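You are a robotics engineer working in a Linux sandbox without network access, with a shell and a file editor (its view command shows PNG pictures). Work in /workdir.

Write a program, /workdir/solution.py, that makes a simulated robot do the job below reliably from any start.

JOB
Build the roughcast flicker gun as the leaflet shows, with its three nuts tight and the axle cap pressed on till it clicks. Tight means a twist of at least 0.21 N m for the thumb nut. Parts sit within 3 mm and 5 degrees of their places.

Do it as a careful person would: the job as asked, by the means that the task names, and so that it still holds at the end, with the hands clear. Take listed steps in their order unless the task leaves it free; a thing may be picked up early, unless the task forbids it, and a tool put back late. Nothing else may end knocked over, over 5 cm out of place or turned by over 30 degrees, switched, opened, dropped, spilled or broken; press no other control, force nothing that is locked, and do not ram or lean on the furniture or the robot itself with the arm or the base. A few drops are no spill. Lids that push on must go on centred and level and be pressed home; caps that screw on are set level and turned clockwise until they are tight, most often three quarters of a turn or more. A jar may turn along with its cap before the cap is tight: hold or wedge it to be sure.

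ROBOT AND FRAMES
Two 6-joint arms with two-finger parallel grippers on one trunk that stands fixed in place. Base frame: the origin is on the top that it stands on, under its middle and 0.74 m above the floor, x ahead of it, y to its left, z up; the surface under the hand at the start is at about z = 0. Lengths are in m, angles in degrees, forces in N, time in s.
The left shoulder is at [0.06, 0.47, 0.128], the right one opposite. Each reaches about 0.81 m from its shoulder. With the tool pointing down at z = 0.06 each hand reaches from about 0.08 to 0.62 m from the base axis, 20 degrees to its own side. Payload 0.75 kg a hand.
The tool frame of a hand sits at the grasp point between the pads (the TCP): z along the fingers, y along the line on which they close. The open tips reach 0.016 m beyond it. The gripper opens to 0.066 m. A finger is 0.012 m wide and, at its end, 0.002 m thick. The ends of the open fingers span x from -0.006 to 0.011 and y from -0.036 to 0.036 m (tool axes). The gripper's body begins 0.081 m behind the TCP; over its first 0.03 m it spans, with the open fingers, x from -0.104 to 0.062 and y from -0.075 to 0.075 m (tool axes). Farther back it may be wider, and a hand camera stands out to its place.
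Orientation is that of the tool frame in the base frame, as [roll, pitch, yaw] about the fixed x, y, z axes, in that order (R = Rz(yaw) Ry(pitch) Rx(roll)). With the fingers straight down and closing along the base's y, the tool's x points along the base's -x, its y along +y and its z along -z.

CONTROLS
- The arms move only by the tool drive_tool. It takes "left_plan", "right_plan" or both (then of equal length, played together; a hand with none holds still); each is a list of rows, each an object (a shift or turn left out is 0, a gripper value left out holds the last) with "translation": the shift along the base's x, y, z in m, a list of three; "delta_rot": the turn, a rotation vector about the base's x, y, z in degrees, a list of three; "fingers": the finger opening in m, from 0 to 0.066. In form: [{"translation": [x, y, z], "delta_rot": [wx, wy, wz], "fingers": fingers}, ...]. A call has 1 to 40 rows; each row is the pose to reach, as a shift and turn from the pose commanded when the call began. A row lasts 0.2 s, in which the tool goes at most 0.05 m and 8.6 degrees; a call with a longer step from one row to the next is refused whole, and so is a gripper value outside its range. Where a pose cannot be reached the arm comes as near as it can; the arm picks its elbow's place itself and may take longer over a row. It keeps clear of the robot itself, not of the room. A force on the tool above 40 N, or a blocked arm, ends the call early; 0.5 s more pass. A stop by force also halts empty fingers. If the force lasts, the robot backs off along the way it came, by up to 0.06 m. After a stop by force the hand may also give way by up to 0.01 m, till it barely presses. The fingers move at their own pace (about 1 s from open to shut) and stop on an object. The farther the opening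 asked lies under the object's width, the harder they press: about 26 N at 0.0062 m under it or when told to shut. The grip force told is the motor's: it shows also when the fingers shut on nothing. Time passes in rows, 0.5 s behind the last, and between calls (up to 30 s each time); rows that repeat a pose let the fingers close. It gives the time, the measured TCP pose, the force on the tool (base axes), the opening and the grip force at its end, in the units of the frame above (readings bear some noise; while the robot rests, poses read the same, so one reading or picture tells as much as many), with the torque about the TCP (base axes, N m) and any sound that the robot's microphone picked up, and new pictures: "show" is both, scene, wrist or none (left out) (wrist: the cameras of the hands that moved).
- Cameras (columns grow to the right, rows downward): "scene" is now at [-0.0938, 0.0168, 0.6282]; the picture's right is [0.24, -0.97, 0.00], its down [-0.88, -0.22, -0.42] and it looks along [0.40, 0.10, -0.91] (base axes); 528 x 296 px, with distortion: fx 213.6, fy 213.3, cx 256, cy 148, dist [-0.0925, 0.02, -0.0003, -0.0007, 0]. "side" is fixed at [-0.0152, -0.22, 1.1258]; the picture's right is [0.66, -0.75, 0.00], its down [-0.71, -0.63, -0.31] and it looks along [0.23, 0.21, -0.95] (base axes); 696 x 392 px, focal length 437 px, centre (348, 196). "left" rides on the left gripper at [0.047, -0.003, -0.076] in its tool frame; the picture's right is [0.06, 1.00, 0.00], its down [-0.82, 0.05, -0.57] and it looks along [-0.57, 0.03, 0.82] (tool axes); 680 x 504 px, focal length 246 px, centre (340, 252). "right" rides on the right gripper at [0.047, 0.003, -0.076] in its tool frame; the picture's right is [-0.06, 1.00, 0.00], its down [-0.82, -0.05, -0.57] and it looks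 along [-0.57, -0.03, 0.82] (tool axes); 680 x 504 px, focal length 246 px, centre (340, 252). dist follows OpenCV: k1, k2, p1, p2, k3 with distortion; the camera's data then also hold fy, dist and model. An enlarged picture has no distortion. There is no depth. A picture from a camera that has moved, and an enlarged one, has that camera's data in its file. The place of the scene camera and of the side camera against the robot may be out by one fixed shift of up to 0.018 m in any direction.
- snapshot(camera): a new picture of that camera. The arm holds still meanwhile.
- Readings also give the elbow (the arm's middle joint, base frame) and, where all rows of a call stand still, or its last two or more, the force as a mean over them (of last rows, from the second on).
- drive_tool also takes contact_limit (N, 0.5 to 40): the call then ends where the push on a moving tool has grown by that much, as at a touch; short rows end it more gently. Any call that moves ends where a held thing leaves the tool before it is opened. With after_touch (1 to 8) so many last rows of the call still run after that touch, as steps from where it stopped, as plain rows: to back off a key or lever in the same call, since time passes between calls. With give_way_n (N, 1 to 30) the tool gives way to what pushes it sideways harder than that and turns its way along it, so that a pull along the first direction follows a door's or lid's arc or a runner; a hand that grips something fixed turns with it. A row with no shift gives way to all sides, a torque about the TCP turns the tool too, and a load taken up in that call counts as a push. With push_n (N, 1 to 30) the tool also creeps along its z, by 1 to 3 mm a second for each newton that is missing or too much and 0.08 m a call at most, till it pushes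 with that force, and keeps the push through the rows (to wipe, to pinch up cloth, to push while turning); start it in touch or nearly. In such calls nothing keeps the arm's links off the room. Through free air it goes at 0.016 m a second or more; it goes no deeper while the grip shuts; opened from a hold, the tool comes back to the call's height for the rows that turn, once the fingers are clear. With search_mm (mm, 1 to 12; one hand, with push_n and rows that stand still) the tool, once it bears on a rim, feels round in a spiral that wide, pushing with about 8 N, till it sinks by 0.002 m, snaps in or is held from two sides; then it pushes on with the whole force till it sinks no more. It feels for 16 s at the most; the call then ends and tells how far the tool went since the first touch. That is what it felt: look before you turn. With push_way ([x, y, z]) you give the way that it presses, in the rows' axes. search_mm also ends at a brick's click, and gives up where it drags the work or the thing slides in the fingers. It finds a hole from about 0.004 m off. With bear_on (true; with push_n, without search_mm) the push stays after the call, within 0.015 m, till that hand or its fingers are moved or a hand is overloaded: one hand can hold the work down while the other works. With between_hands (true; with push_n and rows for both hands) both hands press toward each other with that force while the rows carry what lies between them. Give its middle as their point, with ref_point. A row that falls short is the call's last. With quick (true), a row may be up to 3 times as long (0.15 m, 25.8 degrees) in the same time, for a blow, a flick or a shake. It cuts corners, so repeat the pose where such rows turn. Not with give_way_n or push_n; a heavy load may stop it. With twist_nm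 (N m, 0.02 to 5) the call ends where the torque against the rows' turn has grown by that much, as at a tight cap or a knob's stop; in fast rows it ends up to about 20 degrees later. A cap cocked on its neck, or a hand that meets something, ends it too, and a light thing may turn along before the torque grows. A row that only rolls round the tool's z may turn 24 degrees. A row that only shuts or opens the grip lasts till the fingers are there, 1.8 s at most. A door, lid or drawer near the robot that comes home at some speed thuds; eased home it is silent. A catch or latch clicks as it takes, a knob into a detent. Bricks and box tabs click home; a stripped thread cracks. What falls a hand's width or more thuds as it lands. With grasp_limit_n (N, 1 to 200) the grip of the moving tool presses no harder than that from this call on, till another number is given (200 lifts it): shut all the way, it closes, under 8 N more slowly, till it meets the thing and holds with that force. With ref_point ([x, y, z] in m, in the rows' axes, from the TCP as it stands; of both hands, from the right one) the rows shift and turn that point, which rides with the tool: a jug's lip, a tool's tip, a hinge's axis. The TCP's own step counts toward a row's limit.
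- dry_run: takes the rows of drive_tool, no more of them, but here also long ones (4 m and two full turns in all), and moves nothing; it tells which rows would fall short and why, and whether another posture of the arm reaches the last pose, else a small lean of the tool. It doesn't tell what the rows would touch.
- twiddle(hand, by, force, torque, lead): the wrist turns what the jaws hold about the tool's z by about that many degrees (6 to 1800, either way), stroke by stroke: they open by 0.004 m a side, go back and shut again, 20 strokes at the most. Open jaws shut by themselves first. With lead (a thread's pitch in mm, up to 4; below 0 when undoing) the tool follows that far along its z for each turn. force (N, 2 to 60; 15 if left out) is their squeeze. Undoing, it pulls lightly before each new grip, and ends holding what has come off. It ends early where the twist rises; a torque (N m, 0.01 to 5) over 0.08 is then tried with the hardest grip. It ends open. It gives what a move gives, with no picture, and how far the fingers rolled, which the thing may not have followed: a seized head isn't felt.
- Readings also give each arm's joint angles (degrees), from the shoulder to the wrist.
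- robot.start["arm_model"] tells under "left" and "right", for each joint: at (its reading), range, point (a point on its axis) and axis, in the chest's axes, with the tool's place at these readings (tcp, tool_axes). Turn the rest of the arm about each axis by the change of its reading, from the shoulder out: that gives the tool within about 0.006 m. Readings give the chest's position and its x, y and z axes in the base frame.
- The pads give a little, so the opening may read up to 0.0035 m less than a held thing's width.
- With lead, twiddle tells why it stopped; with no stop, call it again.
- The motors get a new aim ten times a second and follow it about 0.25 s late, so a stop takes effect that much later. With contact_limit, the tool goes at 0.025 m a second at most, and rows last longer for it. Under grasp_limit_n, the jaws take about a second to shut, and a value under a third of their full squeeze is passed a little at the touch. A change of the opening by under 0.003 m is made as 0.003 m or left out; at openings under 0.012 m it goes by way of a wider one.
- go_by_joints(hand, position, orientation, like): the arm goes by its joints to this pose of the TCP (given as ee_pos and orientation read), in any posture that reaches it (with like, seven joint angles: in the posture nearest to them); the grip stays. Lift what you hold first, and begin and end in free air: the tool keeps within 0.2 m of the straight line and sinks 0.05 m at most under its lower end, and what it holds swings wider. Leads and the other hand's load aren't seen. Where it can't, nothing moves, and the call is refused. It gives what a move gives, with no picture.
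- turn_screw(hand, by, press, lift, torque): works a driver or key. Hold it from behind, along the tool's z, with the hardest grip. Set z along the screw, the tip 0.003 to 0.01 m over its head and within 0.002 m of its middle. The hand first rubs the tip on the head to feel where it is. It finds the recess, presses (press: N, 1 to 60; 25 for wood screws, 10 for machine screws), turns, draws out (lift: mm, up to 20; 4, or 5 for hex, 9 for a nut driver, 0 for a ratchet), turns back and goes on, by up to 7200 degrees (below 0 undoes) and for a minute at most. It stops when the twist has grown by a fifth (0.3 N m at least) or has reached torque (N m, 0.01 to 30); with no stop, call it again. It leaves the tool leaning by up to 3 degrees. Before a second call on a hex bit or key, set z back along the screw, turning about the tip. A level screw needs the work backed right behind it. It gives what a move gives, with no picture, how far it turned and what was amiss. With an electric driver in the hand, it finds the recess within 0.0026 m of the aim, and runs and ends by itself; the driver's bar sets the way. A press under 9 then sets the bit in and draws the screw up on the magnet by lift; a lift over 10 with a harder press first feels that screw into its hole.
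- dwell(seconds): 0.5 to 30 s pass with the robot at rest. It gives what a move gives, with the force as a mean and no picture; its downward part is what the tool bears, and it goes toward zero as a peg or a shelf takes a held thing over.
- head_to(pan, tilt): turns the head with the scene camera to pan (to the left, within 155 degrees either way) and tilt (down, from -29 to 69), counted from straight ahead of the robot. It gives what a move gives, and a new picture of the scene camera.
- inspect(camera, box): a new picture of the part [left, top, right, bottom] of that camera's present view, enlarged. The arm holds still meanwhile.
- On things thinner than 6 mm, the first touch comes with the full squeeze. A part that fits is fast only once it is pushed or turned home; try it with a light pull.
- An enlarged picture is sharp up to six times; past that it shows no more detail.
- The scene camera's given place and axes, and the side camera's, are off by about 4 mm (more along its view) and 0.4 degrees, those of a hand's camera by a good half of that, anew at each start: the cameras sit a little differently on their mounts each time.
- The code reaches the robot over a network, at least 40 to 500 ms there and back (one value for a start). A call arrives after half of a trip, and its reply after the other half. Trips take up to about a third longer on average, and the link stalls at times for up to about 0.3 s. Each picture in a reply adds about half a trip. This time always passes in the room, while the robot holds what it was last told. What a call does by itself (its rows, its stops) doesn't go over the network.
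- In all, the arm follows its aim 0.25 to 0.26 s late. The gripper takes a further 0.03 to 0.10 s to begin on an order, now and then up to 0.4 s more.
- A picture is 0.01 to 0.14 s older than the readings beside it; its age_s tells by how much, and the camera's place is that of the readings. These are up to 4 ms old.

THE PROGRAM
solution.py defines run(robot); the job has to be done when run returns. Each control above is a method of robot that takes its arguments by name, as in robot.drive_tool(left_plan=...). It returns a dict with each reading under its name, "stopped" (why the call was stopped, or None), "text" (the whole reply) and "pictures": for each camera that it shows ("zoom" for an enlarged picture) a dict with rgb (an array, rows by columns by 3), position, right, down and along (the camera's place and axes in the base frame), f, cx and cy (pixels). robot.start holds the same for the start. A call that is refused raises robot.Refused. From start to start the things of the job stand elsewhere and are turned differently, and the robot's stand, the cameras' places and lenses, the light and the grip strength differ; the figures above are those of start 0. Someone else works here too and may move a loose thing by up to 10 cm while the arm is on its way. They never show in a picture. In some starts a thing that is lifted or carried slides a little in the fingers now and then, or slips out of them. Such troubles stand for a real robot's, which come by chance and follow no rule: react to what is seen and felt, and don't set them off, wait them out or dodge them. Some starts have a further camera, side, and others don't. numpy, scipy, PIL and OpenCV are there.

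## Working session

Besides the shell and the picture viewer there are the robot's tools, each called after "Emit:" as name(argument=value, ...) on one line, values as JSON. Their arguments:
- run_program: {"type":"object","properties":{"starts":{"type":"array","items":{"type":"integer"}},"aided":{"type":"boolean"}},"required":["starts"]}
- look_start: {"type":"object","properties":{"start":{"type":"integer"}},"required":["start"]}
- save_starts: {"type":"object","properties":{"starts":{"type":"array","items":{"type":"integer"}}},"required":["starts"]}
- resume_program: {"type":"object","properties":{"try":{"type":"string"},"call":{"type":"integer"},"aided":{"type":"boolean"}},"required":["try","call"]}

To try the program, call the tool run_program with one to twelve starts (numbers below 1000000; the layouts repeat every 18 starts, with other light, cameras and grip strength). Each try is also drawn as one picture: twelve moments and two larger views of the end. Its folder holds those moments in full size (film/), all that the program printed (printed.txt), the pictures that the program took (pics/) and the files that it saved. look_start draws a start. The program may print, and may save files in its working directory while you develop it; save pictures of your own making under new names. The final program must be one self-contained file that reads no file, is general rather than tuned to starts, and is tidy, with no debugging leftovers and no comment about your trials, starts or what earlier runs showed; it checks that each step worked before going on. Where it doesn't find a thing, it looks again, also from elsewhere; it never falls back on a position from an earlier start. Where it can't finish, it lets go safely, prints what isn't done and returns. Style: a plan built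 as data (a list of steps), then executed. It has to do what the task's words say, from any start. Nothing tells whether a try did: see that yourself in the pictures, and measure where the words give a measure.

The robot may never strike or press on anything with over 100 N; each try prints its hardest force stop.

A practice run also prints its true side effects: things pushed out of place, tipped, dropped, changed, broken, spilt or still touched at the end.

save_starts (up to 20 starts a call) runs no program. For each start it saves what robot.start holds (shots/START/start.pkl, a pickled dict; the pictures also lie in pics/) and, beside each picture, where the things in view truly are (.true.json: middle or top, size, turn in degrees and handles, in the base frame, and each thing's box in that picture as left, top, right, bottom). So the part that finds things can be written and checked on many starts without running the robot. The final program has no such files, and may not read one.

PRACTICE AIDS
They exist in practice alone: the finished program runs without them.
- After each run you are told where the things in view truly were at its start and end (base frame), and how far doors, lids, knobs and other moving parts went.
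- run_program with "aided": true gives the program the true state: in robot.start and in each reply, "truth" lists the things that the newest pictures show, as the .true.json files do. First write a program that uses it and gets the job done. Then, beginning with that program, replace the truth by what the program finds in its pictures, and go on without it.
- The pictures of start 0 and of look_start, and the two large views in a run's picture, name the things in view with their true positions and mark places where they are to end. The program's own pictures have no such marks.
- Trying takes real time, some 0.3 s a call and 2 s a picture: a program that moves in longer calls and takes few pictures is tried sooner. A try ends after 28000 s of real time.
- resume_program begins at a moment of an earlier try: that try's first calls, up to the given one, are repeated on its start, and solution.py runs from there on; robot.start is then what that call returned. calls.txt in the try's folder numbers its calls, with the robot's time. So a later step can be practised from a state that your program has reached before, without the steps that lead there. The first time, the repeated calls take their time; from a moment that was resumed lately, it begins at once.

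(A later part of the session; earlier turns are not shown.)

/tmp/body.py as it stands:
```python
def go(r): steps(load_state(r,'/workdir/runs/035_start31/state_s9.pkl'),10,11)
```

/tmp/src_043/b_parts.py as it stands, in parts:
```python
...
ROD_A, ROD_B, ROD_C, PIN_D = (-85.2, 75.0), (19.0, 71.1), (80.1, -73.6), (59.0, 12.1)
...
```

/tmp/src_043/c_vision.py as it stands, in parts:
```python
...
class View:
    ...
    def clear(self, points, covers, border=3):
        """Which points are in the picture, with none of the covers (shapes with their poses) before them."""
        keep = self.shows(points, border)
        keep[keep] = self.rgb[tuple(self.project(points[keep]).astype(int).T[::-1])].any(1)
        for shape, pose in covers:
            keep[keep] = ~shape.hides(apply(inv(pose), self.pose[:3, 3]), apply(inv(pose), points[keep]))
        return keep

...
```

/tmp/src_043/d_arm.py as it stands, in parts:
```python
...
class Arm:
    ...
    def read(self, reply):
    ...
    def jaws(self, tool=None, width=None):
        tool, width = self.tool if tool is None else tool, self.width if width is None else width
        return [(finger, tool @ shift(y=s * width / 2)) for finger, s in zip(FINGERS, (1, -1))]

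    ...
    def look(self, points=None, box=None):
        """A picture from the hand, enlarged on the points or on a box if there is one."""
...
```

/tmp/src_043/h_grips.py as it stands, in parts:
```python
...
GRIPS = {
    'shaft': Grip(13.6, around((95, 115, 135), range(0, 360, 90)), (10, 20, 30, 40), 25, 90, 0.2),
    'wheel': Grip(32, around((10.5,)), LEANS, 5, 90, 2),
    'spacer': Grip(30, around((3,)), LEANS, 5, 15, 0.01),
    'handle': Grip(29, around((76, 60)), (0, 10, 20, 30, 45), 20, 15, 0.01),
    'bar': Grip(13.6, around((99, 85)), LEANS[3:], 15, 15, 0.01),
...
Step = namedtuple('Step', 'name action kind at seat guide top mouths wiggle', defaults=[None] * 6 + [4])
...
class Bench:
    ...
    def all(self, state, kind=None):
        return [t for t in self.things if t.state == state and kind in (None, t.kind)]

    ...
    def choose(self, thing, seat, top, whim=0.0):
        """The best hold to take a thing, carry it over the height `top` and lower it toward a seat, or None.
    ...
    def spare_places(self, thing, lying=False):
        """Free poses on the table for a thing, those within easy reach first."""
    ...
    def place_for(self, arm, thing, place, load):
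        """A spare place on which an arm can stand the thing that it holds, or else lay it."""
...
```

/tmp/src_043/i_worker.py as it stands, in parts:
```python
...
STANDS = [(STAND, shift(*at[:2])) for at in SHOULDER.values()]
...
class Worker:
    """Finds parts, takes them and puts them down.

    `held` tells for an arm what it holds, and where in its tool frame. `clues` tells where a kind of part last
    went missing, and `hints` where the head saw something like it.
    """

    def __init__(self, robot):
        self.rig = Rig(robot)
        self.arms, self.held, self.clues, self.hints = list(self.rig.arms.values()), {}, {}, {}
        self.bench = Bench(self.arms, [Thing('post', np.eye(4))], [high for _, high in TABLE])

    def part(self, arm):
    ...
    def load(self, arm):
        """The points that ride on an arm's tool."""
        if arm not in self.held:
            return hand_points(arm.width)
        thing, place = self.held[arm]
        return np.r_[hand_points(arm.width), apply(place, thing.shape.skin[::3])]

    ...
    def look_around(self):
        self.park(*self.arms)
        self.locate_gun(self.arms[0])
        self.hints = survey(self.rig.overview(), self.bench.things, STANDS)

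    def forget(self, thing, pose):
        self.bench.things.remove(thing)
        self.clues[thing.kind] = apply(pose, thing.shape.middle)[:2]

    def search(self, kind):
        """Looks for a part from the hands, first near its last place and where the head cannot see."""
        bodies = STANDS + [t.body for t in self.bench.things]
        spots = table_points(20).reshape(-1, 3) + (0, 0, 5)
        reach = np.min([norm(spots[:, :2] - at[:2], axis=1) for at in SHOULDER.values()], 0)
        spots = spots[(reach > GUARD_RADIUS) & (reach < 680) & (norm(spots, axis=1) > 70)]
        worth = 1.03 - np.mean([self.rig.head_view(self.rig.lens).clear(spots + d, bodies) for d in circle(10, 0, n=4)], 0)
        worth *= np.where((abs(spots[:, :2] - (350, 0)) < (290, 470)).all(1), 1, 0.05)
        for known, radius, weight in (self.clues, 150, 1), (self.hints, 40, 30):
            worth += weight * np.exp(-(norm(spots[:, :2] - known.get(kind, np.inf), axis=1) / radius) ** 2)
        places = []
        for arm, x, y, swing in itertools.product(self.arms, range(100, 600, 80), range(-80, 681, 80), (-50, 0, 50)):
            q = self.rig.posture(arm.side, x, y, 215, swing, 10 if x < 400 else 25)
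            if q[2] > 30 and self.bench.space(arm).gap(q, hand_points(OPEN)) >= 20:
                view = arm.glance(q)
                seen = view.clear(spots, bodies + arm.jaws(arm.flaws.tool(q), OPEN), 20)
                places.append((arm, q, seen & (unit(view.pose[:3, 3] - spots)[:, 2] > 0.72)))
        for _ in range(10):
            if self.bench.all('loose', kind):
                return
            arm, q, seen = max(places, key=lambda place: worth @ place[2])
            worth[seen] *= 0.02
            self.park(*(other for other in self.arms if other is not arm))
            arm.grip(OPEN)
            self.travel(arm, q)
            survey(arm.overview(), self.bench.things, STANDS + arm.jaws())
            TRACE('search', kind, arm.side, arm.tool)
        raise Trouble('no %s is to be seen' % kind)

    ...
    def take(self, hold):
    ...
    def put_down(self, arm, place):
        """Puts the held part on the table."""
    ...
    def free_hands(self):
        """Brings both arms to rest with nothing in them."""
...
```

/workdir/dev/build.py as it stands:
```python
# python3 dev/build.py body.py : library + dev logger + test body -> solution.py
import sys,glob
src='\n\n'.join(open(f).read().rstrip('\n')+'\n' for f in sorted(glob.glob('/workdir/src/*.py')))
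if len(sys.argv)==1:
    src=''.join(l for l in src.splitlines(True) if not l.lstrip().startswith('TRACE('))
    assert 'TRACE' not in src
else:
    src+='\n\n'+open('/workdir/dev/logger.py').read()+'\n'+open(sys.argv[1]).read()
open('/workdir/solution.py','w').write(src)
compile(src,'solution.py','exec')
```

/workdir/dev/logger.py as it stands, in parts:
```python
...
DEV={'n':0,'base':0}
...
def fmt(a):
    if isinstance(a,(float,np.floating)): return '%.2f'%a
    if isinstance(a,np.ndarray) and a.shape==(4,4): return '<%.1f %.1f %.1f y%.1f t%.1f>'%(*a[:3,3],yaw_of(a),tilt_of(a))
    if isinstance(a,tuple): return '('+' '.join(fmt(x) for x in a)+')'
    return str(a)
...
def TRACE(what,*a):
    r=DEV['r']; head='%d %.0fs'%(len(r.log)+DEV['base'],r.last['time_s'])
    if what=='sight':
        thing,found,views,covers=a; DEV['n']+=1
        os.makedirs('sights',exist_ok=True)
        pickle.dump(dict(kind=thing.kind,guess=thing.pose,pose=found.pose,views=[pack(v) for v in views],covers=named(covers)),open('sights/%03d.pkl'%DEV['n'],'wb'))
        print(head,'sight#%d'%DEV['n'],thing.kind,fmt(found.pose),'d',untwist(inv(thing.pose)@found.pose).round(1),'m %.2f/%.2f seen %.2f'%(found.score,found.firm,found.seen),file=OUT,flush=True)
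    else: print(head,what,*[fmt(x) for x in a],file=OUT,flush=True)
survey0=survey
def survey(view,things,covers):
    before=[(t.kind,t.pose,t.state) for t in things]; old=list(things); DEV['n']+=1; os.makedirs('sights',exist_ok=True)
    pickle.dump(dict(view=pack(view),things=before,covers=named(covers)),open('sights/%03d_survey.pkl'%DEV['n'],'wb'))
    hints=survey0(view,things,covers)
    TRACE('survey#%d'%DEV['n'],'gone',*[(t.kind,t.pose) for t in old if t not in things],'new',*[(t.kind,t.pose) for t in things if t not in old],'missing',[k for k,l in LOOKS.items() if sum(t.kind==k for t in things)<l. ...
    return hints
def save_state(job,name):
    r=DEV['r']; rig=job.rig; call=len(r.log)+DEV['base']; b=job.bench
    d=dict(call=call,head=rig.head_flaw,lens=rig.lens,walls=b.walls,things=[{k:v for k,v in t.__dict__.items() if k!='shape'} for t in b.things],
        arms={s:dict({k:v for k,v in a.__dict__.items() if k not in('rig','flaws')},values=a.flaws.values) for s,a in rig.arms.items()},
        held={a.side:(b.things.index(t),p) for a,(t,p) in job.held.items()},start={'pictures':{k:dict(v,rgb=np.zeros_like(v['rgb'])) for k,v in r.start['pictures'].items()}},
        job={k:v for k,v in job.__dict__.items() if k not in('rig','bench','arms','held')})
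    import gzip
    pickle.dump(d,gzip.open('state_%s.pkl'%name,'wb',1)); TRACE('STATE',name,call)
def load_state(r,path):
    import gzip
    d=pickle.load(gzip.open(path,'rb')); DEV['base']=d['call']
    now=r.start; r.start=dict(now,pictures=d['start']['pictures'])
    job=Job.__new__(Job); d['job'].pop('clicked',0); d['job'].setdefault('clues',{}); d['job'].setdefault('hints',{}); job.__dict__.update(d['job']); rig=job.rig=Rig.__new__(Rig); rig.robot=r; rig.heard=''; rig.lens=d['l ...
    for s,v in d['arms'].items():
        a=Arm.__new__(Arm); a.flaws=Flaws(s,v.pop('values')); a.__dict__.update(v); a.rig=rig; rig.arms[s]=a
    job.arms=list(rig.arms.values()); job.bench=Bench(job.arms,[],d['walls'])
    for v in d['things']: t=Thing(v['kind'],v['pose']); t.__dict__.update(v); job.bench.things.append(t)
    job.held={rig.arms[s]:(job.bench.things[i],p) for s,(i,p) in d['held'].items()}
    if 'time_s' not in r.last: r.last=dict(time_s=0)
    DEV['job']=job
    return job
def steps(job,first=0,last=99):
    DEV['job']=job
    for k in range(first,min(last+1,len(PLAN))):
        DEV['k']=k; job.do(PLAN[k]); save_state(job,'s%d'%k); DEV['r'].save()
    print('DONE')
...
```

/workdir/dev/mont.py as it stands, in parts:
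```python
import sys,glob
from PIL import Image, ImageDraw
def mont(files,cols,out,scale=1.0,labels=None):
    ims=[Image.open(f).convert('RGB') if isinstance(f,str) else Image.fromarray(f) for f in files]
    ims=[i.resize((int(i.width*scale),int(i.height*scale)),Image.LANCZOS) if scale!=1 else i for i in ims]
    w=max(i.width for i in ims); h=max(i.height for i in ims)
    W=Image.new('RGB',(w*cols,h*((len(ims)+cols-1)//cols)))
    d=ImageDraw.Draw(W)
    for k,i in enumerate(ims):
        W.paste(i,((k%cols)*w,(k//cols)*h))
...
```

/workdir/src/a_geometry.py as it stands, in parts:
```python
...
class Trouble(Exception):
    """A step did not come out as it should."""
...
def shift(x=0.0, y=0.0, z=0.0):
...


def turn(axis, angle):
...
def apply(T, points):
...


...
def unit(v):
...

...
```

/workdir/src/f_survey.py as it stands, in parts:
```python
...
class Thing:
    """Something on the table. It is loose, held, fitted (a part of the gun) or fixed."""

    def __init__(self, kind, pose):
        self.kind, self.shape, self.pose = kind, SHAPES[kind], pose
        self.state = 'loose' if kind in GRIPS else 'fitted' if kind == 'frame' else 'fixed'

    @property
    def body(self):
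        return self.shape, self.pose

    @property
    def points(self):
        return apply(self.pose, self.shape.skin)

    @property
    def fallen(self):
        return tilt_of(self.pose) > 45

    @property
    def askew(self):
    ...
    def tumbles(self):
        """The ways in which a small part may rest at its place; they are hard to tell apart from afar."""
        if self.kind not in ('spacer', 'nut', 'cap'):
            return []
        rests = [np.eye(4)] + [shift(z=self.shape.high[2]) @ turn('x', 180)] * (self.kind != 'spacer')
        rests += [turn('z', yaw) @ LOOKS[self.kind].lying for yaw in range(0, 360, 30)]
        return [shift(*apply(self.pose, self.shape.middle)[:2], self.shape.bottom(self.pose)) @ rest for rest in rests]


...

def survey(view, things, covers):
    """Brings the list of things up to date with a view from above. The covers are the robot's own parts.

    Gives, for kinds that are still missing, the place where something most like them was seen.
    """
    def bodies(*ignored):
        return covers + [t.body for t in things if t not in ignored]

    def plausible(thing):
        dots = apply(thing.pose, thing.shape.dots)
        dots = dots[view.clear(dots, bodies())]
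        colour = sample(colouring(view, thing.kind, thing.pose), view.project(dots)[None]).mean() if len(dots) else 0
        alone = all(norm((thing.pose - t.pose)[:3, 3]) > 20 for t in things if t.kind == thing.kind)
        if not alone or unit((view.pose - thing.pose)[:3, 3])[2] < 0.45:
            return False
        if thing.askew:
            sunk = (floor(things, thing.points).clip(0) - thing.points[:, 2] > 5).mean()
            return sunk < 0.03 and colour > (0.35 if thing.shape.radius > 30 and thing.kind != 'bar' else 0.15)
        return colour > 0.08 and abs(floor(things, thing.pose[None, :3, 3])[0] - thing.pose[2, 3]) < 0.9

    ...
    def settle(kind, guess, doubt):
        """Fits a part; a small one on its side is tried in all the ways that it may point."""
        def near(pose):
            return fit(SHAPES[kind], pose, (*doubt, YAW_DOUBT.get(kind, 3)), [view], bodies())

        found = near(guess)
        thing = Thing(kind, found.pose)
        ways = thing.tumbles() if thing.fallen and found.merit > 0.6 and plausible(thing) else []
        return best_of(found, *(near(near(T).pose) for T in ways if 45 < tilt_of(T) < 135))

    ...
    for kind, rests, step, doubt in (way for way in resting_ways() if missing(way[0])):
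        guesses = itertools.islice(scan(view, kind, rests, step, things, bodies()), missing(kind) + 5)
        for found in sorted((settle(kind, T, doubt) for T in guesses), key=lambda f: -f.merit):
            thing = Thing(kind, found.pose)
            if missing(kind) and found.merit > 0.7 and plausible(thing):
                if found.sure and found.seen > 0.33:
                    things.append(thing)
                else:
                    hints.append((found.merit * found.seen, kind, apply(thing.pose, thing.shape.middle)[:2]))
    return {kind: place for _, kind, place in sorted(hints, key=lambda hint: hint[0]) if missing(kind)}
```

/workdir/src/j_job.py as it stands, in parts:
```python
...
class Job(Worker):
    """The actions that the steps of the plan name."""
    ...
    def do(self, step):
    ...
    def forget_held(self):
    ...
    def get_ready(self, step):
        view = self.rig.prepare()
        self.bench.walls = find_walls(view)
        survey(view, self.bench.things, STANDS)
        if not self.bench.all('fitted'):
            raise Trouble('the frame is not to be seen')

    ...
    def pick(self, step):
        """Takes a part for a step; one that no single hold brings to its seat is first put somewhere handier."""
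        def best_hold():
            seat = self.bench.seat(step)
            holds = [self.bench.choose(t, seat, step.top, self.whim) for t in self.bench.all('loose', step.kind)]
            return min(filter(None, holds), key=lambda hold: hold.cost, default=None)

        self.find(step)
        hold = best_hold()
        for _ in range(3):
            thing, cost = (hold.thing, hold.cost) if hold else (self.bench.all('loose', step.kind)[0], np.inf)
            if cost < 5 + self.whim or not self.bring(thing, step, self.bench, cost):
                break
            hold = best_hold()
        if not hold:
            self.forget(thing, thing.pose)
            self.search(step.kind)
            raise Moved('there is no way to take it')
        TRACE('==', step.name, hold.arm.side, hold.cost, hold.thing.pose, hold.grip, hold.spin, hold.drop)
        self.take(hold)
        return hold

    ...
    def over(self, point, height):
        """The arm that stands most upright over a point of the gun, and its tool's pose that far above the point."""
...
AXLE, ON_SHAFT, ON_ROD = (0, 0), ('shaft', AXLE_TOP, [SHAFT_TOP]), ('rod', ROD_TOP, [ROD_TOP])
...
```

View /tmp/m.png

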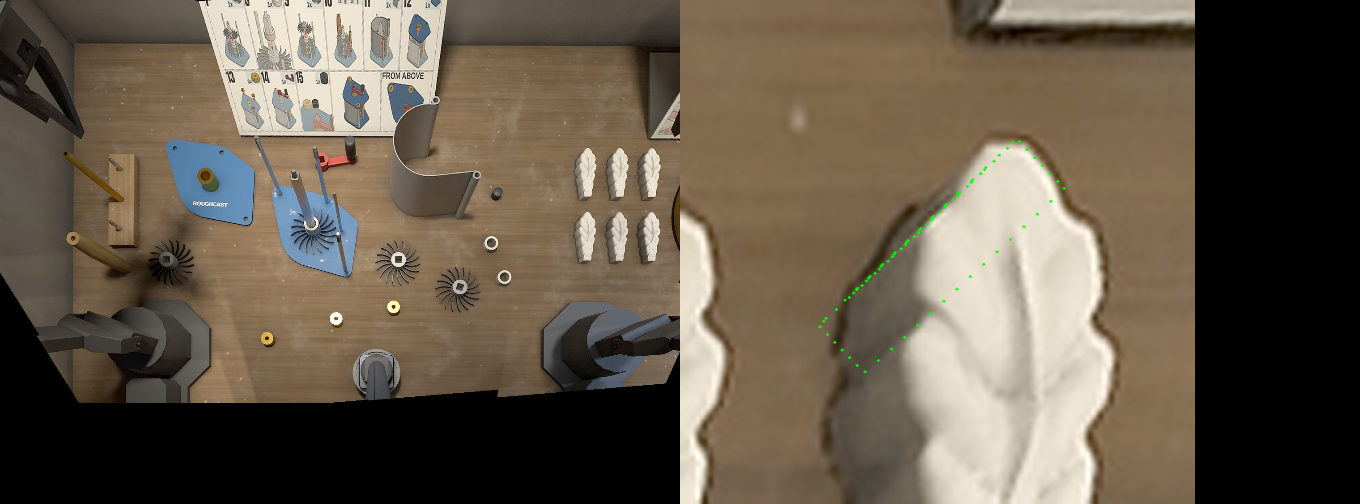

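```bash
cd /workdir; python3 - <<'E'
p='src/f_survey.py'; s=open(p).read()
s=s.replace('"""Fits a part; a small one on its side is tried in all the ways that it may point."""','"""Fits a part; a nut on its rim is tried in all the ways that it may point."""')
s=s.replace("ways = thing.tumbles() if thing.fallen and found.merit > 0.6 and plausible(thing) else []","ways = thing.tumbles() if kind == 'nut' and thing.fallen and found.merit > 0.6 and plausible(thing) else []")
s=s.replace('''def survey(view, things, covers):
    """Brings the list of things up to date with a view from above. The covers are the robot's own parts.

    Gives,''','''def survey(view, things, covers, ghosts=()):
    """Brings the list of things up to date with a view from above. The covers are the robot's own parts.

    Ghosts are earlier finds that a close look did not bear out; what was a ghost twice is passed over.
    Gives,''')
s=s.replace('''        if not alone or unit(''','''        haunted = sum(t.kind == thing.kind and norm(t.middle - thing.middle) < 15 for t in ghosts) > 1
        if not alone or haunted or unit(''')
s=s.replace('''    @property
    def points(self):''','''    @property
    def middle(self):
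        return apply(self.pose, self.shape.middle)

    @property
    def points(self):''')
s=s.replace("shift(*apply(self.pose, self.shape.middle)[:2], ","shift(*self.middle[:2], ")
s=s.replace("kind, apply(thing.pose, thing.shape.middle)[:2]))","kind, thing.middle[:2]))")
open(p,'w').write(s)
p='src/i_worker.py'; s=open(p).read()
s=s.replace('''    went missing, and `hints` where the head saw something like it.''','''    went missing, `hints` where the head saw something like it, and `ghosts` which finds came to nothing.''')
s=s.replace('''        self.arms, self.held, self.clues, self.hints = list(self.rig.arms.values()), {}, {}, {}
''','''        self.arms, self.held, self.clues, self.hints, self.ghosts = list(self.rig.arms.values()), {}, {}, {}, []
''')
s=s.replace("self.bench.things, STANDS)\n","self.bench.things, STANDS, self.ghosts)\n")
s=s.replace("self.bench.things, STANDS + arm.jaws())\n","self.bench.things, STANDS + arm.jaws(), self.ghosts)\n")
s=s.replace('''        raise Trouble('no %s is to be seen' % kind)''','''        self.ghosts.clear()
        raise Trouble('no %s is to be seen' % kind)''')
s=s.replace('''            self.forget(thing, thing.pose)
            raise Trouble('the %s is not where''','''            self.disown(thing)
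            raise Trouble('the %s is not where''')
s=s.replace('''    def search(self, kind):''','''    def disown(self, thing):
        self.forget(thing, thing.pose)
        self.ghosts.append(thing)

    def search(self, kind):''')
open(p,'w').write(s)
p='src/j_job.py'; s=open(p).read()
s=s.replace('''            self.forget(thing, thing.pose)
            self.search(step.kind)''','''            self.disown(thing)
            self.search(step.kind)''')
open(p,'w').write(s)
p='dev/logger.py'; s=open(p).read()
s=s.replace("def survey(view,things,covers):","def survey(view,things,covers,ghosts=()):").replace("survey0(view,things,covers)","survey0(view,things,covers,ghosts)")
s=s.replace("not in('rig','bench','arms','held')","not in('rig','bench','arms','held','ghosts')").replace("d['job'].setdefault('hints',{});","d['job'].setdefault('hints',{}); d['job'].setdefault('ghosts',[]);")
open(p,'w').write(s)
E
diff -r /tmp/src_043 src | grep '^[<>]' | cut -c1-170; sed -n '/def search/,/no %s is/p' src/i_worker.py | tail -14; grep -h "survey" runs/042_start*/trace.txt | grep -o "new .*missing" | grep -E "(nut|spacer|cap) <[^>]*t(8|9)[0-9]" | cut -c1-120
```

```text
<         s = np.arange(spacing / 2, total[-1], spacing)
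>         s = np.arange(spacing / 2, total.max(initial=0), spacing)
>     def middle(self):
>         return apply(self.pose, self.shape.middle)
> 
>     @property
<         return [shift(*apply(self.pose, self.shape.middle)[:2], self.shape.bottom(self.pose)) @ rest for rest in rests]
>         return [shift(*self.middle[:2], self.shape.bottom(self.pose)) @ rest for rest in rests]
< def colouring(view, kind):
<     """How well each pixel of a view from above has the colour of a kind of part, from 0 to 1."""
<     return np.exp(-0.5 * ((tints(view) - np.float32(LOOKS[kind].tint)) ** 2).sum(2) / LOOKS[kind].slack ** 2)
> def colouring(view, kind, pose):
>     """How well each pixel of a view from above has the colour of a kind of part, from 0 to 1.
> 
>     A nut's level faces glint; on its rim it shows the same brass as the bar.
>     """
>     look = LOOKS['bar' if kind == 'nut' and 45 < tilt_of(pose) < 135 else kind]
>     return np.exp(-0.5 * ((tints(view) - np.float32(look.tint)) ** 2).sum(2) / look.slack ** 2)
<     colour = colouring(view, kind) * mask
>     colour = colouring(view, kind, rests[0]) * mask
>             if len(points) < 8:
>                 continue
<             yield kind, rests, 3, (3, 4, 4, 6, 4) if slant else (0.5 + long, 4, 4, 6, 0.5 + long)
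>             yield kind, rests, 2 + long, (3, 4, 4, 6, 4) if slant else (0.5 + long, 4, 4, 6, 0.5 + long)
< def survey(view, things, covers):
> def survey(view, things, covers, ghosts=()):
>     Ghosts are earlier finds that a close look did not bear out; what was a ghost twice is passed over.
<         colour = sample(colouring(view, thing.kind), view.project(dots)[None]).mean() if len(dots) else 0
>         colour = sample(colouring(view, thing.kind, thing.pose), view.project(dots)[None]).mean() if len(dots) else 0
<         if not alone or unit((view.pose - thing.pose)[:3, 3])[2] < 0.45:
>         haunted = sum(t.kind == thing.kind and norm(t.middle - thing.middle) < 15 for t in ghosts) > 1
>         if not alone or haunted or unit((view.pose - thing.pose)[:3, 3])[2] < 0.45:
>     def settle(kind, guess, doubt):
>         """Fits a part; a nut on its rim is tried in all the ways that it may point."""
>         def near(pose):
>             return fit(SHAPES[kind], pose, (*doubt, YAW_DOUBT.get(kind, 3)), [view], bodies())
> 
>         found = near(guess)
>         thing = Thing(kind, found.pose)
>         ways = thing.tumbles() if kind == 'nut' and thing.fallen and found.merit > 0.6 and plausible(thing) else []
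>         return best_of(found, *(near(near(T).pose) for T in ways if 45 < tilt_of(T) < 135))
> 
<         finds = [fit(SHAPES[kind], T, (*doubt, YAW_DOUBT.get(kind, 3)), [view], bodies()) for T in guesses]
<         for found in sorted(finds, key=lambda f: -f.merit):
>         for found in sorted((settle(kind, T, doubt) for T in guesses), key=lambda f: -f.merit):
<                     hints.append((found.merit * found.seen, kind, apply(thing.pose, thing.shape.middle)[:2]))
>                     hints.append((found.merit * found.seen, kind, thing.middle[:2]))
<     went missing, and `hints` where the head saw something like it.
>     went missing, `hints` where the head saw something like it, and `ghosts` which finds came to nothing.
<         self.arms, self.held, self.clues, self.hints = list(self.rig.arms.values()), {}, {}, {}
>         self.arms, self.held, self.clues, self.hints, self.ghosts = list(self.rig.arms.values()), {}, {}, {}, []
<         self.hints = survey(self.rig.overview(), self.bench.things, STANDS)
>         self.hints = survey(self.rig.overview(), self.bench.things, STANDS, self.ghosts)
>     def disown(self, thing):
>         self.forget(thing, thing.pose)
>         self.ghosts.append(thing)
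> 
<             survey(arm.overview(), self.bench.things, STANDS + arm.jaws())
>             survey(arm.overview(), self.bench.things, STANDS + arm.jaws(), self.ghosts)
>         self.ghosts.clear()
<             self.forget(thing, thing.pose)
>             self.disown(thing)
< TIGHT, SNUG, ATTEMPTS = 0.32, 0.26, 10
> TIGHT, SNUG, ATTEMPTS = 0.32, 0.26, 16
<                 self.whim = attempt
>                 self.whim = min(attempt, 8)
<             except (Trouble, ValueError) as trouble:
>             except Exception as trouble:
<             self.forget(thing, thing.pose)
>             self.disown(thing)
<         with contextlib.suppress(Trouble, ValueError):
>         with contextlib.suppress(Exception):
<             with contextlib.suppress(Trouble, ValueError):
>             with contextlib.suppress(Exception):
                seen = view.clear(spots, bodies + arm.jaws(arm.flaws.tool(q), OPEN), 20)
                places.append((arm, q, seen & (unit(view.pose[:3, 3] - spots)[:, 2] > 0.72)))
        for _ in range(10):
            if self.bench.all('loose', kind):
                return
            arm, q, seen = max(places, key=lambda place: worth @ place[2])
            worth[seen] *= 0.02
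            self.park(*(other for other in self.arms if other is not arm))
            arm.grip(OPEN)
            self.travel(arm, q)
            survey(arm.overview(), self.bench.things, STANDS + arm.jaws(), self.ghosts)
            TRACE('search', kind, arm.side, arm.tool)
        self.ghosts.clear()
        raise Trouble('no %s is to be seen' % kind)
```

```bash
cd /workdir; python3 - <<'E'
p='src/i_worker.py'; s=open(p).read()
s=s.replace('''        for _ in range(10):
            if self.bench.all('loose', kind):
                return
            arm, q, seen''','''        for _ in range(10):
            arm, q, seen''')
s=s.replace('''            TRACE('search', kind, arm.side, arm.tool)
''','''            TRACE('search', kind, arm.side, arm.tool)
            if self.bench.all('loose', kind):
                return
''')
open(p,'w').write(s)
E
grep -n "self.search" src/*.py
cat > dev/lay.py <<'E'
def go(r):
    job=Job(r); steps(job,0,5); b=job.bench
    seed=int(r.start['pictures']['left']['rgb'].sum()); rng=np.random.default_rng(seed)
    def tryout(self,step):
        for t in [t for t in b.all('loose',step.kind) if t in others]: t.state='fixed'
        hold=self.pick(step); arm=hold.arm
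        self.put_down(arm,b.place_for(arm,*self.held[arm],self.load(arm))); self.free_hands()
        print('  upright again',step.kind,fmt(hold.thing.pose))
    Job.tryout=tryout
    for kind in ('nut','spacer','cap'):
        job.do(Step('find','find',kind))
        thing=b.all('loose',kind)[0]; others=[t for t in b.all('loose',kind) if t is not thing]
        places=b.spare_places(thing,True); hold=None
        for k in rng.permutation(min(len(places),400))[:60]:
            place=places[k]
            spec=GRIPS[kind]; GRIPS[kind]=spec._replace(tilts=(40,45))
            hold=b.choose(thing,place,place[2,3]+10); GRIPS[kind]=spec
            if hold: break
        if not hold: print('cannot lay',kind); continue
        try:
            job.take(hold); job.put_down(hold.arm,place@turn('z',hold.spin)); job.free_hands()
        except Trouble as e:
            print('laying',kind,e); job.forget_held() if isinstance(e,Lost) else None; job.free_hands(); job.look_around(); continue
        print('laid',kind,fmt(thing.pose)); TRACE('LAID',kind,thing.pose)
        b.things.remove(thing); job.look_around()
        print('  head finds',[fmt(t.pose) for t in b.all('loose',kind) if t not in others],job.hints.get(kind))
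        for t in others: t.state='fixed'
        job.do(Step('retake '+kind,'tryout',kind,ROD_C,129,*ON_ROD))
E
python3 dev/build.py dev/lay.py
```

```text
src/j_job.py:52:            self.search(step.kind)
src/j_job.py:87:            self.search(step.kind)
```

Emit:
run_program(starts=[90,92,88,95,97,87], aided=true)

```text
start 90: the program ran to its end; ended at 102 s after 71 calls; force stops 0; side effects: none; picture: runs/046_start90/film.png
truly, at the start (base frame, m): flicker gun frame middle [0.3, 0.055, 0.085], turned -80.0 degrees; square shaft middle [0.265, 0.46, 0.092], turned -90.0 degrees; spring comb wheel middle [0.014, 0.123, 0.009], turned -3.0 degrees; nylon spacer middle [0.026, -0.197, 0.006], turned 177.0 degrees; spring comb wheel middle [0.18, 0.32, 0.009], turned -14.0 degrees; nylon spacer middle [0.353, -0.371, 0.006], turned 126.0 degrees; spring comb wheel middle [0.115, -0.074, 0.009], turned 174.0 degrees; nylon spacer middle [0.61, -0.384, 0.006], turned 81.0 degrees; spring comb wheel middle [0.219, -0.25, 0.009], turned -98.0 degrees; flicker bar middle [0.33, 0.46, 0.07], turned -90.0 degrees; wooden carrying handle middle [0.378, 0.436, 0.07], turned 104.0 degrees; curved hood middle [0.379, -0.23, 0.056], turned -90.0 degrees; upper side plate middle [0.38, 0.294, 0.013], turned -94.0 degrees; crank middle [0.439, 0.009, 0.025], turned -86.0 degrees; thumb nut middle [0.146, 0.095, 0.007], turned 65.0 degrees; thumb nut middle [0.236, -0.146, 0.007], turned -145.0 degrees
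truly, at the end (base frame, m): flicker gun frame middle [0.3, 0.055, 0.085], turned -80.0 degrees; square shaft middle [0.265, 0.46, 0.092], turned -90.0 degrees; spring comb wheel middle [0.014, 0.123, 0.009], turned -3.0 degrees; nylon spacer middle [0.026, -0.197, 0.006], turned 177.0 degrees; spring comb wheel middle [0.18, 0.32, 0.009], turned -14.0 degrees; nylon spacer middle [0.353, -0.371, 0.006], turned 126.0 degrees; spring comb wheel middle [0.115, -0.074, 0.009], turned 174.0 degrees; nylon spacer middle [0.61, -0.384, 0.006], turned 81.0 degrees; spring comb wheel middle [0.219, -0.25, 0.009], turned -98.0 degrees; flicker bar middle [0.33, 0.46, 0.07], turned -90.0 degrees; wooden carrying handle middle [0.378, 0.436, 0.07], turned 104.0 degrees; curved hood middle [0.379, -0.23, 0.056], turned -90.0 degrees; upper side plate middle [0.38, 0.294, 0.013], turned -94.0 degrees; crank middle [0.439, 0.009, 0.025], turned -86.0 degrees; thumb nut middle [0.146, 0.095, 0.007], turned 65.0 degrees; thumb nut middle [0.236, -0.146, 0.007], turned -145.0 degrees
DONE
cannot lay nut
cannot lay spacer
cannot lay cap
wall 185 cpu 56 calls 71

start 92: the program ran to its end; ended at 98 s after 66 calls; force stops 0; side effects: none; picture: runs/046_start92/film.png
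truly, at the start (base frame, m): flicker gun frame middle [0.342, 0.035, 0.085], turned -88.0 degrees; square shaft middle [0.315, 0.46, 0.092], turned -90.0 degrees; spring comb wheel middle [0.318, 0.218, 0.009], turned -99.0 degrees; nylon spacer middle [0.101, -0.015, 0.006], turned 160.0 degrees; spring comb wheel middle [0.184, 0.29, 0.009], turned -104.0 degrees; nylon spacer middle [0.072, -0.26, 0.006], turned 67.0 degrees; spring comb wheel middle [0.244, -0.142, 0.009], turned -93.0 degrees; nylon spacer middle [0.47, -0.435, 0.006], turned -68.0 degrees; spring comb wheel middle [0.268, -0.323, 0.009], turned -88.0 degrees; flicker bar middle [0.38, 0.46, 0.07], turned -90.0 degrees; wooden carrying handle middle [0.427, 0.54, 0.056], turned -144.0 degrees; curved hood middle [0.423, -0.281, 0.056], turned -84.0 degrees; upper side plate middle [0.558, 0.365, 0.013], turned -105.0 degrees; crank middle [0.481, 0.072, 0.025], turned -83.0 degrees; thumb nut middle [0.112, 0.144, 0.007], turned 163.0 degrees; thumb nut middle [0.12, 0.085, 0.007], turned 92.0 degrees
truly, at the end (base frame, m): flicker gun frame middle [0.342, 0.035, 0.085], turned -88.0 degrees; square shaft middle [0.315, 0.46, 0.092], turned -90.0 degrees; spring comb wheel middle [0.318, 0.218, 0.009], turned -99.0 degrees; nylon spacer middle [0.101, -0.015, 0.006], turned 160.0 degrees; spring comb wheel middle [0.184, 0.29, 0.009], turned -104.0 degrees; nylon spacer middle [0.072, -0.26, 0.006], turned 67.0 degrees; spring comb wheel middle [0.244, -0.142, 0.009], turned -93.0 degrees; nylon spacer middle [0.47, -0.435, 0.006], turned -68.0 degrees; spring comb wheel middle [0.268, -0.323, 0.009], turned -88.0 degrees; flicker bar middle [0.38, 0.46, 0.07], turned -90.0 degrees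; wooden carrying handle middle [0.427, 0.54, 0.056], turned -144.0 degrees; curved hood middle [0.423, -0.281, 0.056], turned -84.0 degrees; upper side plate middle [0.558, 0.365, 0.013], turned -105.0 degrees; crank middle [0.481, 0.072, 0.025], turned -83.0 degrees; thumb nut middle [0.112, 0.144, 0.007], turned 163.0 degrees; thumb nut middle [0.12, 0.085, 0.007], turned 92.0 degrees
DONE
cannot lay nut
cannot lay spacer
cannot lay cap
wall 188 cpu 59 calls 66

start 88: the program ran to its end; ended at 102 s after 71 calls; force stops 0; side effects: none; picture: runs/046_start88/film.png
truly, at the start (base frame, m): flicker gun frame middle [0.337, 0.031, 0.085], turned -91.0 degrees; square shaft middle [0.315, 0.46, 0.092], turned -90.0 degrees; spring comb wheel middle [0.101, 0.137, 0.009], turned 18.0 degrees; nylon spacer middle [0.3, -0.174, 0.006], turned -85.0 degrees; spring comb wheel middle [0.257, 0.29, 0.009], turned 82.0 degrees; nylon spacer middle [0.433, -0.274, 0.006], turned 94.0 degrees; spring comb wheel middle [0.119, -0.147, 0.009], turned 9.0 degrees; nylon spacer middle [0.233, -0.111, 0.006], turned -21.0 degrees; spring comb wheel middle [0.288, -0.315, 0.009], turned 128.0 degrees; flicker bar middle [0.38, 0.46, 0.07], turned -90.0 degrees; wooden carrying handle middle [0.531, 0.483, 0.056], turned 34.0 degrees; curved hood middle [0.563, -0.359, 0.056], turned 87.0 degrees; upper side plate middle [0.439, 0.29, 0.013], turned -90.0 degrees; crank middle [0.468, -0.057, 0.025], turned -101.0 degrees; thumb nut middle [0.356, -0.137, 0.007], turned 117.0 degrees; thumb nut middle [0.161, -0.01, 0.007], turned 43.0 degrees
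truly, at the end (base frame, m): flicker gun frame middle [0.337, 0.031, 0.085], turned -91.0 degrees; square shaft middle [0.315, 0.46, 0.092], turned -90.0 degrees; spring comb wheel middle [0.101, 0.137, 0.009], turned 18.0 degrees; nylon spacer middle [0.3, -0.174, 0.006], turned -85.0 degrees; spring comb wheel middle [0.257, 0.29, 0.009], turned 82.0 degrees; nylon spacer middle [0.433, -0.274, 0.006], turned 94.0 degrees; spring comb wheel middle [0.119, -0.147, 0.009], turned 9.0 degrees; nylon spacer middle [0.233, -0.111, 0.006], turned -21.0 degrees; spring comb wheel middle [0.288, -0.315, 0.009], turned 128.0 degrees; flicker bar middle [0.38, 0.46, 0.07], turned -90.0 degrees; wooden carrying handle middle [0.531, 0.483, 0.056], turned 34.0 degrees; curved hood middle [0.563, -0.359, 0.056], turned 87.0 degrees; upper side plate middle [0.439, 0.29, 0.013], turned -90.0 degrees; crank middle [0.468, -0.057, 0.025], turned -101.0 degrees; thumb nut middle [0.356, -0.137, 0.007], turned 117.0 degrees; thumb nut middle [0.161, -0.01, 0.007], turned 43.0 degrees
DONE
cannot lay nut
cannot lay spacer
cannot lay cap
wall 185 cpu 56 calls 71

start 95: the program ran to its end; ended at 114 s after 71 calls; force stops 0; side effects: none; picture: runs/046_start95/film.png
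truly, at the start (base frame, m): flicker gun frame middle [0.357, 0.043, 0.085], turned -85.0 degrees; square shaft middle [0.315, 0.46, 0.092], turned -90.0 degrees; spring comb wheel middle [0.226, 0.229, 0.009], turned -88.0 degrees; nylon spacer middle [0.342, -0.471, 0.006], turned -41.0 degrees; spring comb wheel middle [0.097, 0.266, 0.009], turned -1.0 degrees; nylon spacer middle [0.08, -0.261, 0.006], turned -97.0 degrees; spring comb wheel middle [0.238, -0.145, 0.009], turned -99.0 degrees; nylon spacer middle [0.424, -0.358, 0.006], turned 70.0 degrees; spring comb wheel middle [0.264, -0.286, 0.009], turned -91.0 degrees; flicker bar middle [0.38, 0.46, 0.07], turned -90.0 degrees; wooden carrying handle middle [0.301, 0.353, 0.056], turned -158.0 degrees; curved hood middle [0.412, -0.161, 0.056], turned -89.0 degrees; upper side plate middle [0.428, 0.277, 0.013], turned -90.0 degrees; crank middle [0.498, 0.023, 0.025], turned -88.0 degrees; thumb nut middle [0.137, 0.169, 0.007], turned -35.0 degrees; thumb nut middle [0.194, 0.05, 0.007], turned -61.0 degrees
truly, at the end (base frame, m): flicker gun frame middle [0.357, 0.043, 0.085], turned -85.0 degrees; square shaft middle [0.315, 0.46, 0.092], turned -90.0 degrees; spring comb wheel middle [0.226, 0.229, 0.009], turned -88.0 degrees; nylon spacer middle [0.342, -0.471, 0.006], turned -41.0 degrees; spring comb wheel middle [0.097, 0.266, 0.009], turned -1.0 degrees; nylon spacer middle [0.08, -0.261, 0.006], turned -97.0 degrees; spring comb wheel middle [0.238, -0.145, 0.009], turned -99.0 degrees; nylon spacer middle [0.424, -0.358, 0.006], turned 70.0 degrees; spring comb wheel middle [0.264, -0.286, 0.009], turned -91.0 degrees; flicker bar middle [0.38, 0.46, 0.07], turned -90.0 degrees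; wooden carrying handle middle [0.301, 0.353, 0.056], turned -158.0 degrees; curved hood middle [0.412, -0.161, 0.056], turned -89.0 degrees; upper side plate middle [0.428, 0.277, 0.013], turned -90.0 degrees; crank middle [0.498, 0.023, 0.025], turned -88.0 degrees; thumb nut middle [0.137, 0.169, 0.007], turned -35.0 degrees; thumb nut middle [0.194, 0.05, 0.007], turned -61.0 degrees
DONE
cannot lay nut
cannot lay spacer
cannot lay cap
wall 198 cpu 60 calls 71

start 97: the program ran to its end; ended at 160 s after 101 calls; force stops 0; side effects: none; picture: runs/046_start97/film.png
truly, at the start (base frame, m): flicker gun frame middle [0.277, 0.042, 0.085], turned -93.0 degrees; square shaft middle [0.265, 0.46, 0.092], turned -90.0 degrees; spring comb wheel middle [0.209, 0.224, 0.009], turned -86.0 degrees; nylon spacer middle [0.091, -0.14, 0.006], turned -39.0 degrees; spring comb wheel middle [0.191, 0.351, 0.009], turned -171.0 degrees; nylon spacer middle [0.277, -0.383, 0.006], turned 128.0 degrees; spring comb wheel middle [0.215, -0.14, 0.009], turned -90.0 degrees; nylon spacer middle [0.378, -0.488, 0.006], turned 69.0 degrees; spring comb wheel middle [0.176, -0.273, 0.009], turned 169.0 degrees; flicker bar middle [0.33, 0.46, 0.07], turned -90.0 degrees; wooden carrying handle middle [0.193, 0.442, 0.056], turned -49.0 degrees; curved hood middle [0.365, -0.222, 0.056], turned -91.0 degrees; upper side plate middle [0.383, 0.278, 0.013], turned -92.0 degrees; crank middle [0.438, 0.01, 0.025], turned -93.0 degrees; thumb nut middle [0.109, -0.026, 0.007], turned 151.0 degrees; thumb nut middle [0.011, -0.11, 0.007], turned 110.0 degrees
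truly, at the end (base frame, m): flicker gun frame middle [0.277, 0.042, 0.085], turned -93.0 degrees; square shaft middle [0.265, 0.46, 0.092], turned -90.0 degrees; spring comb wheel middle [0.209, 0.224, 0.009], turned -86.0 degrees; nylon spacer middle [0.091, -0.14, 0.006], turned -39.0 degrees; spring comb wheel middle [0.191, 0.351, 0.009], turned -171.0 degrees; nylon spacer middle [0.277, -0.383, 0.006], turned 128.0 degrees; spring comb wheel middle [0.215, -0.14, 0.009], turned -90.0 degrees; nylon spacer middle [0.378, -0.488, 0.006], turned 69.0 degrees; spring comb wheel middle [0.176, -0.273, 0.009], turned 169.0 degrees; flicker bar middle [0.33, 0.46, 0.07], turned -90.0 degrees; wooden carrying handle middle [0.193, 0.442, 0.056], turned -49.0 degrees; curved hood middle [0.365, -0.222, 0.056], turned -91.0 degrees; upper side plate middle [0.383, 0.278, 0.013], turned -92.0 degrees; crank middle [0.438, 0.01, 0.025], turned -93.0 degrees; thumb nut middle [0.109, -0.026, 0.007], turned 151.0 degrees; thumb nut middle [0.011, -0.11, 0.007], turned 110.0 degrees
DONE
cannot lay nut
cannot lay spacer
cannot lay cap
wall 227 cpu 80 calls 101

start 87: the program ran to its end; ended at 112 s after 66 calls; force stops 0; side effects: none; picture: runs/046_start87/film.png
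truly, at the start (base frame, m): flicker gun frame middle [0.341, 0.043, 0.085], turned -84.0 degrees; square shaft middle [0.315, 0.46, 0.092], turned -90.0 degrees; spring comb wheel middle [0.262, 0.242, 0.009], turned -91.0 degrees; nylon spacer middle [0.47, -0.399, 0.006], turned -111.0 degrees; spring comb wheel middle [0.065, 0.315, 0.009], turned 92.0 degrees; nylon spacer middle [0.148, -0.144, 0.006], turned 126.0 degrees; spring comb wheel middle [0.254, -0.14, 0.009], turned -82.0 degrees; nylon spacer middle [0.098, -0.275, 0.006], turned 105.0 degrees; spring comb wheel middle [0.316, -0.457, 0.009], turned -5.0 degrees; flicker bar middle [0.38, 0.46, 0.07], turned -90.0 degrees; wooden carrying handle middle [0.563, 0.36, 0.056], turned -178.0 degrees; curved hood middle [0.426, -0.259, 0.056], turned -97.0 degrees; upper side plate middle [0.423, 0.281, 0.013], turned -91.0 degrees; crank middle [0.485, -0.007, 0.025], turned -90.0 degrees; thumb nut middle [0.192, 0.085, 0.007], turned -107.0 degrees; thumb nut middle [0.166, 0.218, 0.007], turned 22.0 degrees
truly, at the end (base frame, m): flicker gun frame middle [0.341, 0.043, 0.085], turned -84.0 degrees; square shaft middle [0.315, 0.46, 0.092], turned -90.0 degrees; spring comb wheel middle [0.262, 0.242, 0.009], turned -91.0 degrees; nylon spacer middle [0.47, -0.399, 0.006], turned -111.0 degrees; spring comb wheel middle [0.065, 0.315, 0.009], turned 92.0 degrees; nylon spacer middle [0.148, -0.144, 0.006], turned 126.0 degrees; spring comb wheel middle [0.254, -0.14, 0.009], turned -82.0 degrees; nylon spacer middle [0.098, -0.275, 0.006], turned 105.0 degrees; spring comb wheel middle [0.316, -0.457, 0.009], turned -5.0 degrees; flicker bar middle [0.38, 0.46, 0.07], turned -90.0 degrees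; wooden carrying handle middle [0.563, 0.36, 0.056], turned -178.0 degrees; curved hood middle [0.426, -0.259, 0.056], turned -97.0 degrees; upper side plate middle [0.423, 0.281, 0.013], turned -91.0 degrees; crank middle [0.485, -0.007, 0.025], turned -90.0 degrees; thumb nut middle [0.192, 0.085, 0.007], turned -107.0 degrees; thumb nut middle [0.166, 0.218, 0.007], turned 22.0 degrees
DONE
cannot lay nut
cannot lay spacer
cannot lay cap
wall 187 cpu 57 calls 66
```

```bash
cd /workdir; sed -i 's/tilts=(40,45)/tilts=(-40,50,55,60)/' dev/lay.py; cat > /tmp/a8.py <<'E'
exec(open('/workdir/dev/look.py').read())
import types,os
os.chdir('/tmp'); exec(open('/workdir/dev/logger.py').read())
r=types.SimpleNamespace(start={},last={'time_s':0},log=[]); DEV['r']=r
for run in ('90','92','88'):
  job=load_state(r,'/workdir/runs/046_start%s/state_s5.pkl'%run); b=job.bench; rng=np.random.default_rng(0)
  for kind in ('nut','spacer','cap'):
    if not b.all('loose',kind): continue
    thing=b.all('loose',kind)[0]; places=b.spare_places(thing,True); hold=None
    for n,k in enumerate(rng.permutation(min(len(places),400))[:60]):
        place=places[k]; spec=GRIPS[kind]; GRIPS[kind]=spec._replace(tilts=(-40,50,55,60))
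        hold=b.choose(thing,place,place[2,3]+10); GRIPS[kind]=spec
        if hold: break
    print(run,kind,n,hold and (hold.cost,fmt(place),fmt(hold.grip)))
E
python3 /tmp/a8.py
```

```text
90 nut 0 (np.float64(10.525716488225893), '<164.0 245.7 13.5 y-110.3 t90.0>', '<-8.7 -2.3 16.9 y-165.0 t140.0>')
90 spacer 2 (np.float64(9.898306269106218), '<399.0 -234.1 15.0 y-80.3 t90.0>', '<-0.0 -6.8 19.0 y90.0 t130.0>')
90 cap 0 (np.float64(7.353070938517465), '<434.3 -276.0 10.0 y-35.3 t90.0>', '<8.7 2.3 17.9 y15.0 t140.0>')
92 nut 0 (np.float64(9.380823410361977), '<114.9 -195.2 13.5 y-28.5 t90.0>', '<-8.7 2.3 16.9 y165.0 t140.0>')
92 spacer 1 (np.float64(8.454458321341331), '<115.9 -284.4 15.0 y46.5 t90.0>', '<4.8 -4.8 19.0 y135.0 t130.0>')
92 cap 0 (np.float64(11.18046844160049), '<164.8 165.1 10.0 y-133.5 t90.0>', '<-0.0 -6.8 20.0 y90.0 t130.0>')
88 nut 0 (np.float64(10.092455829046534), '<245.1 124.8 13.5 y-121.4 t90.0>', '<8.7 -2.3 16.9 y-15.0 t140.0>')
88 spacer 0 (np.float64(9.210554478779299), '<475.9 -155.7 15.0 y-46.4 t90.0>', '<1.8 6.6 19.0 y-105.0 t130.0>')
88 cap 0 (np.float64(14.995652342610224), '<207.0 119.8 10.0 y178.6 t90.0>', '<3.8 6.6 19.3 y-120.0 t125.0>')
```

```bash
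cd /workdir; python3 dev/build.py dev/lay.py
```

```text
(no output)
```

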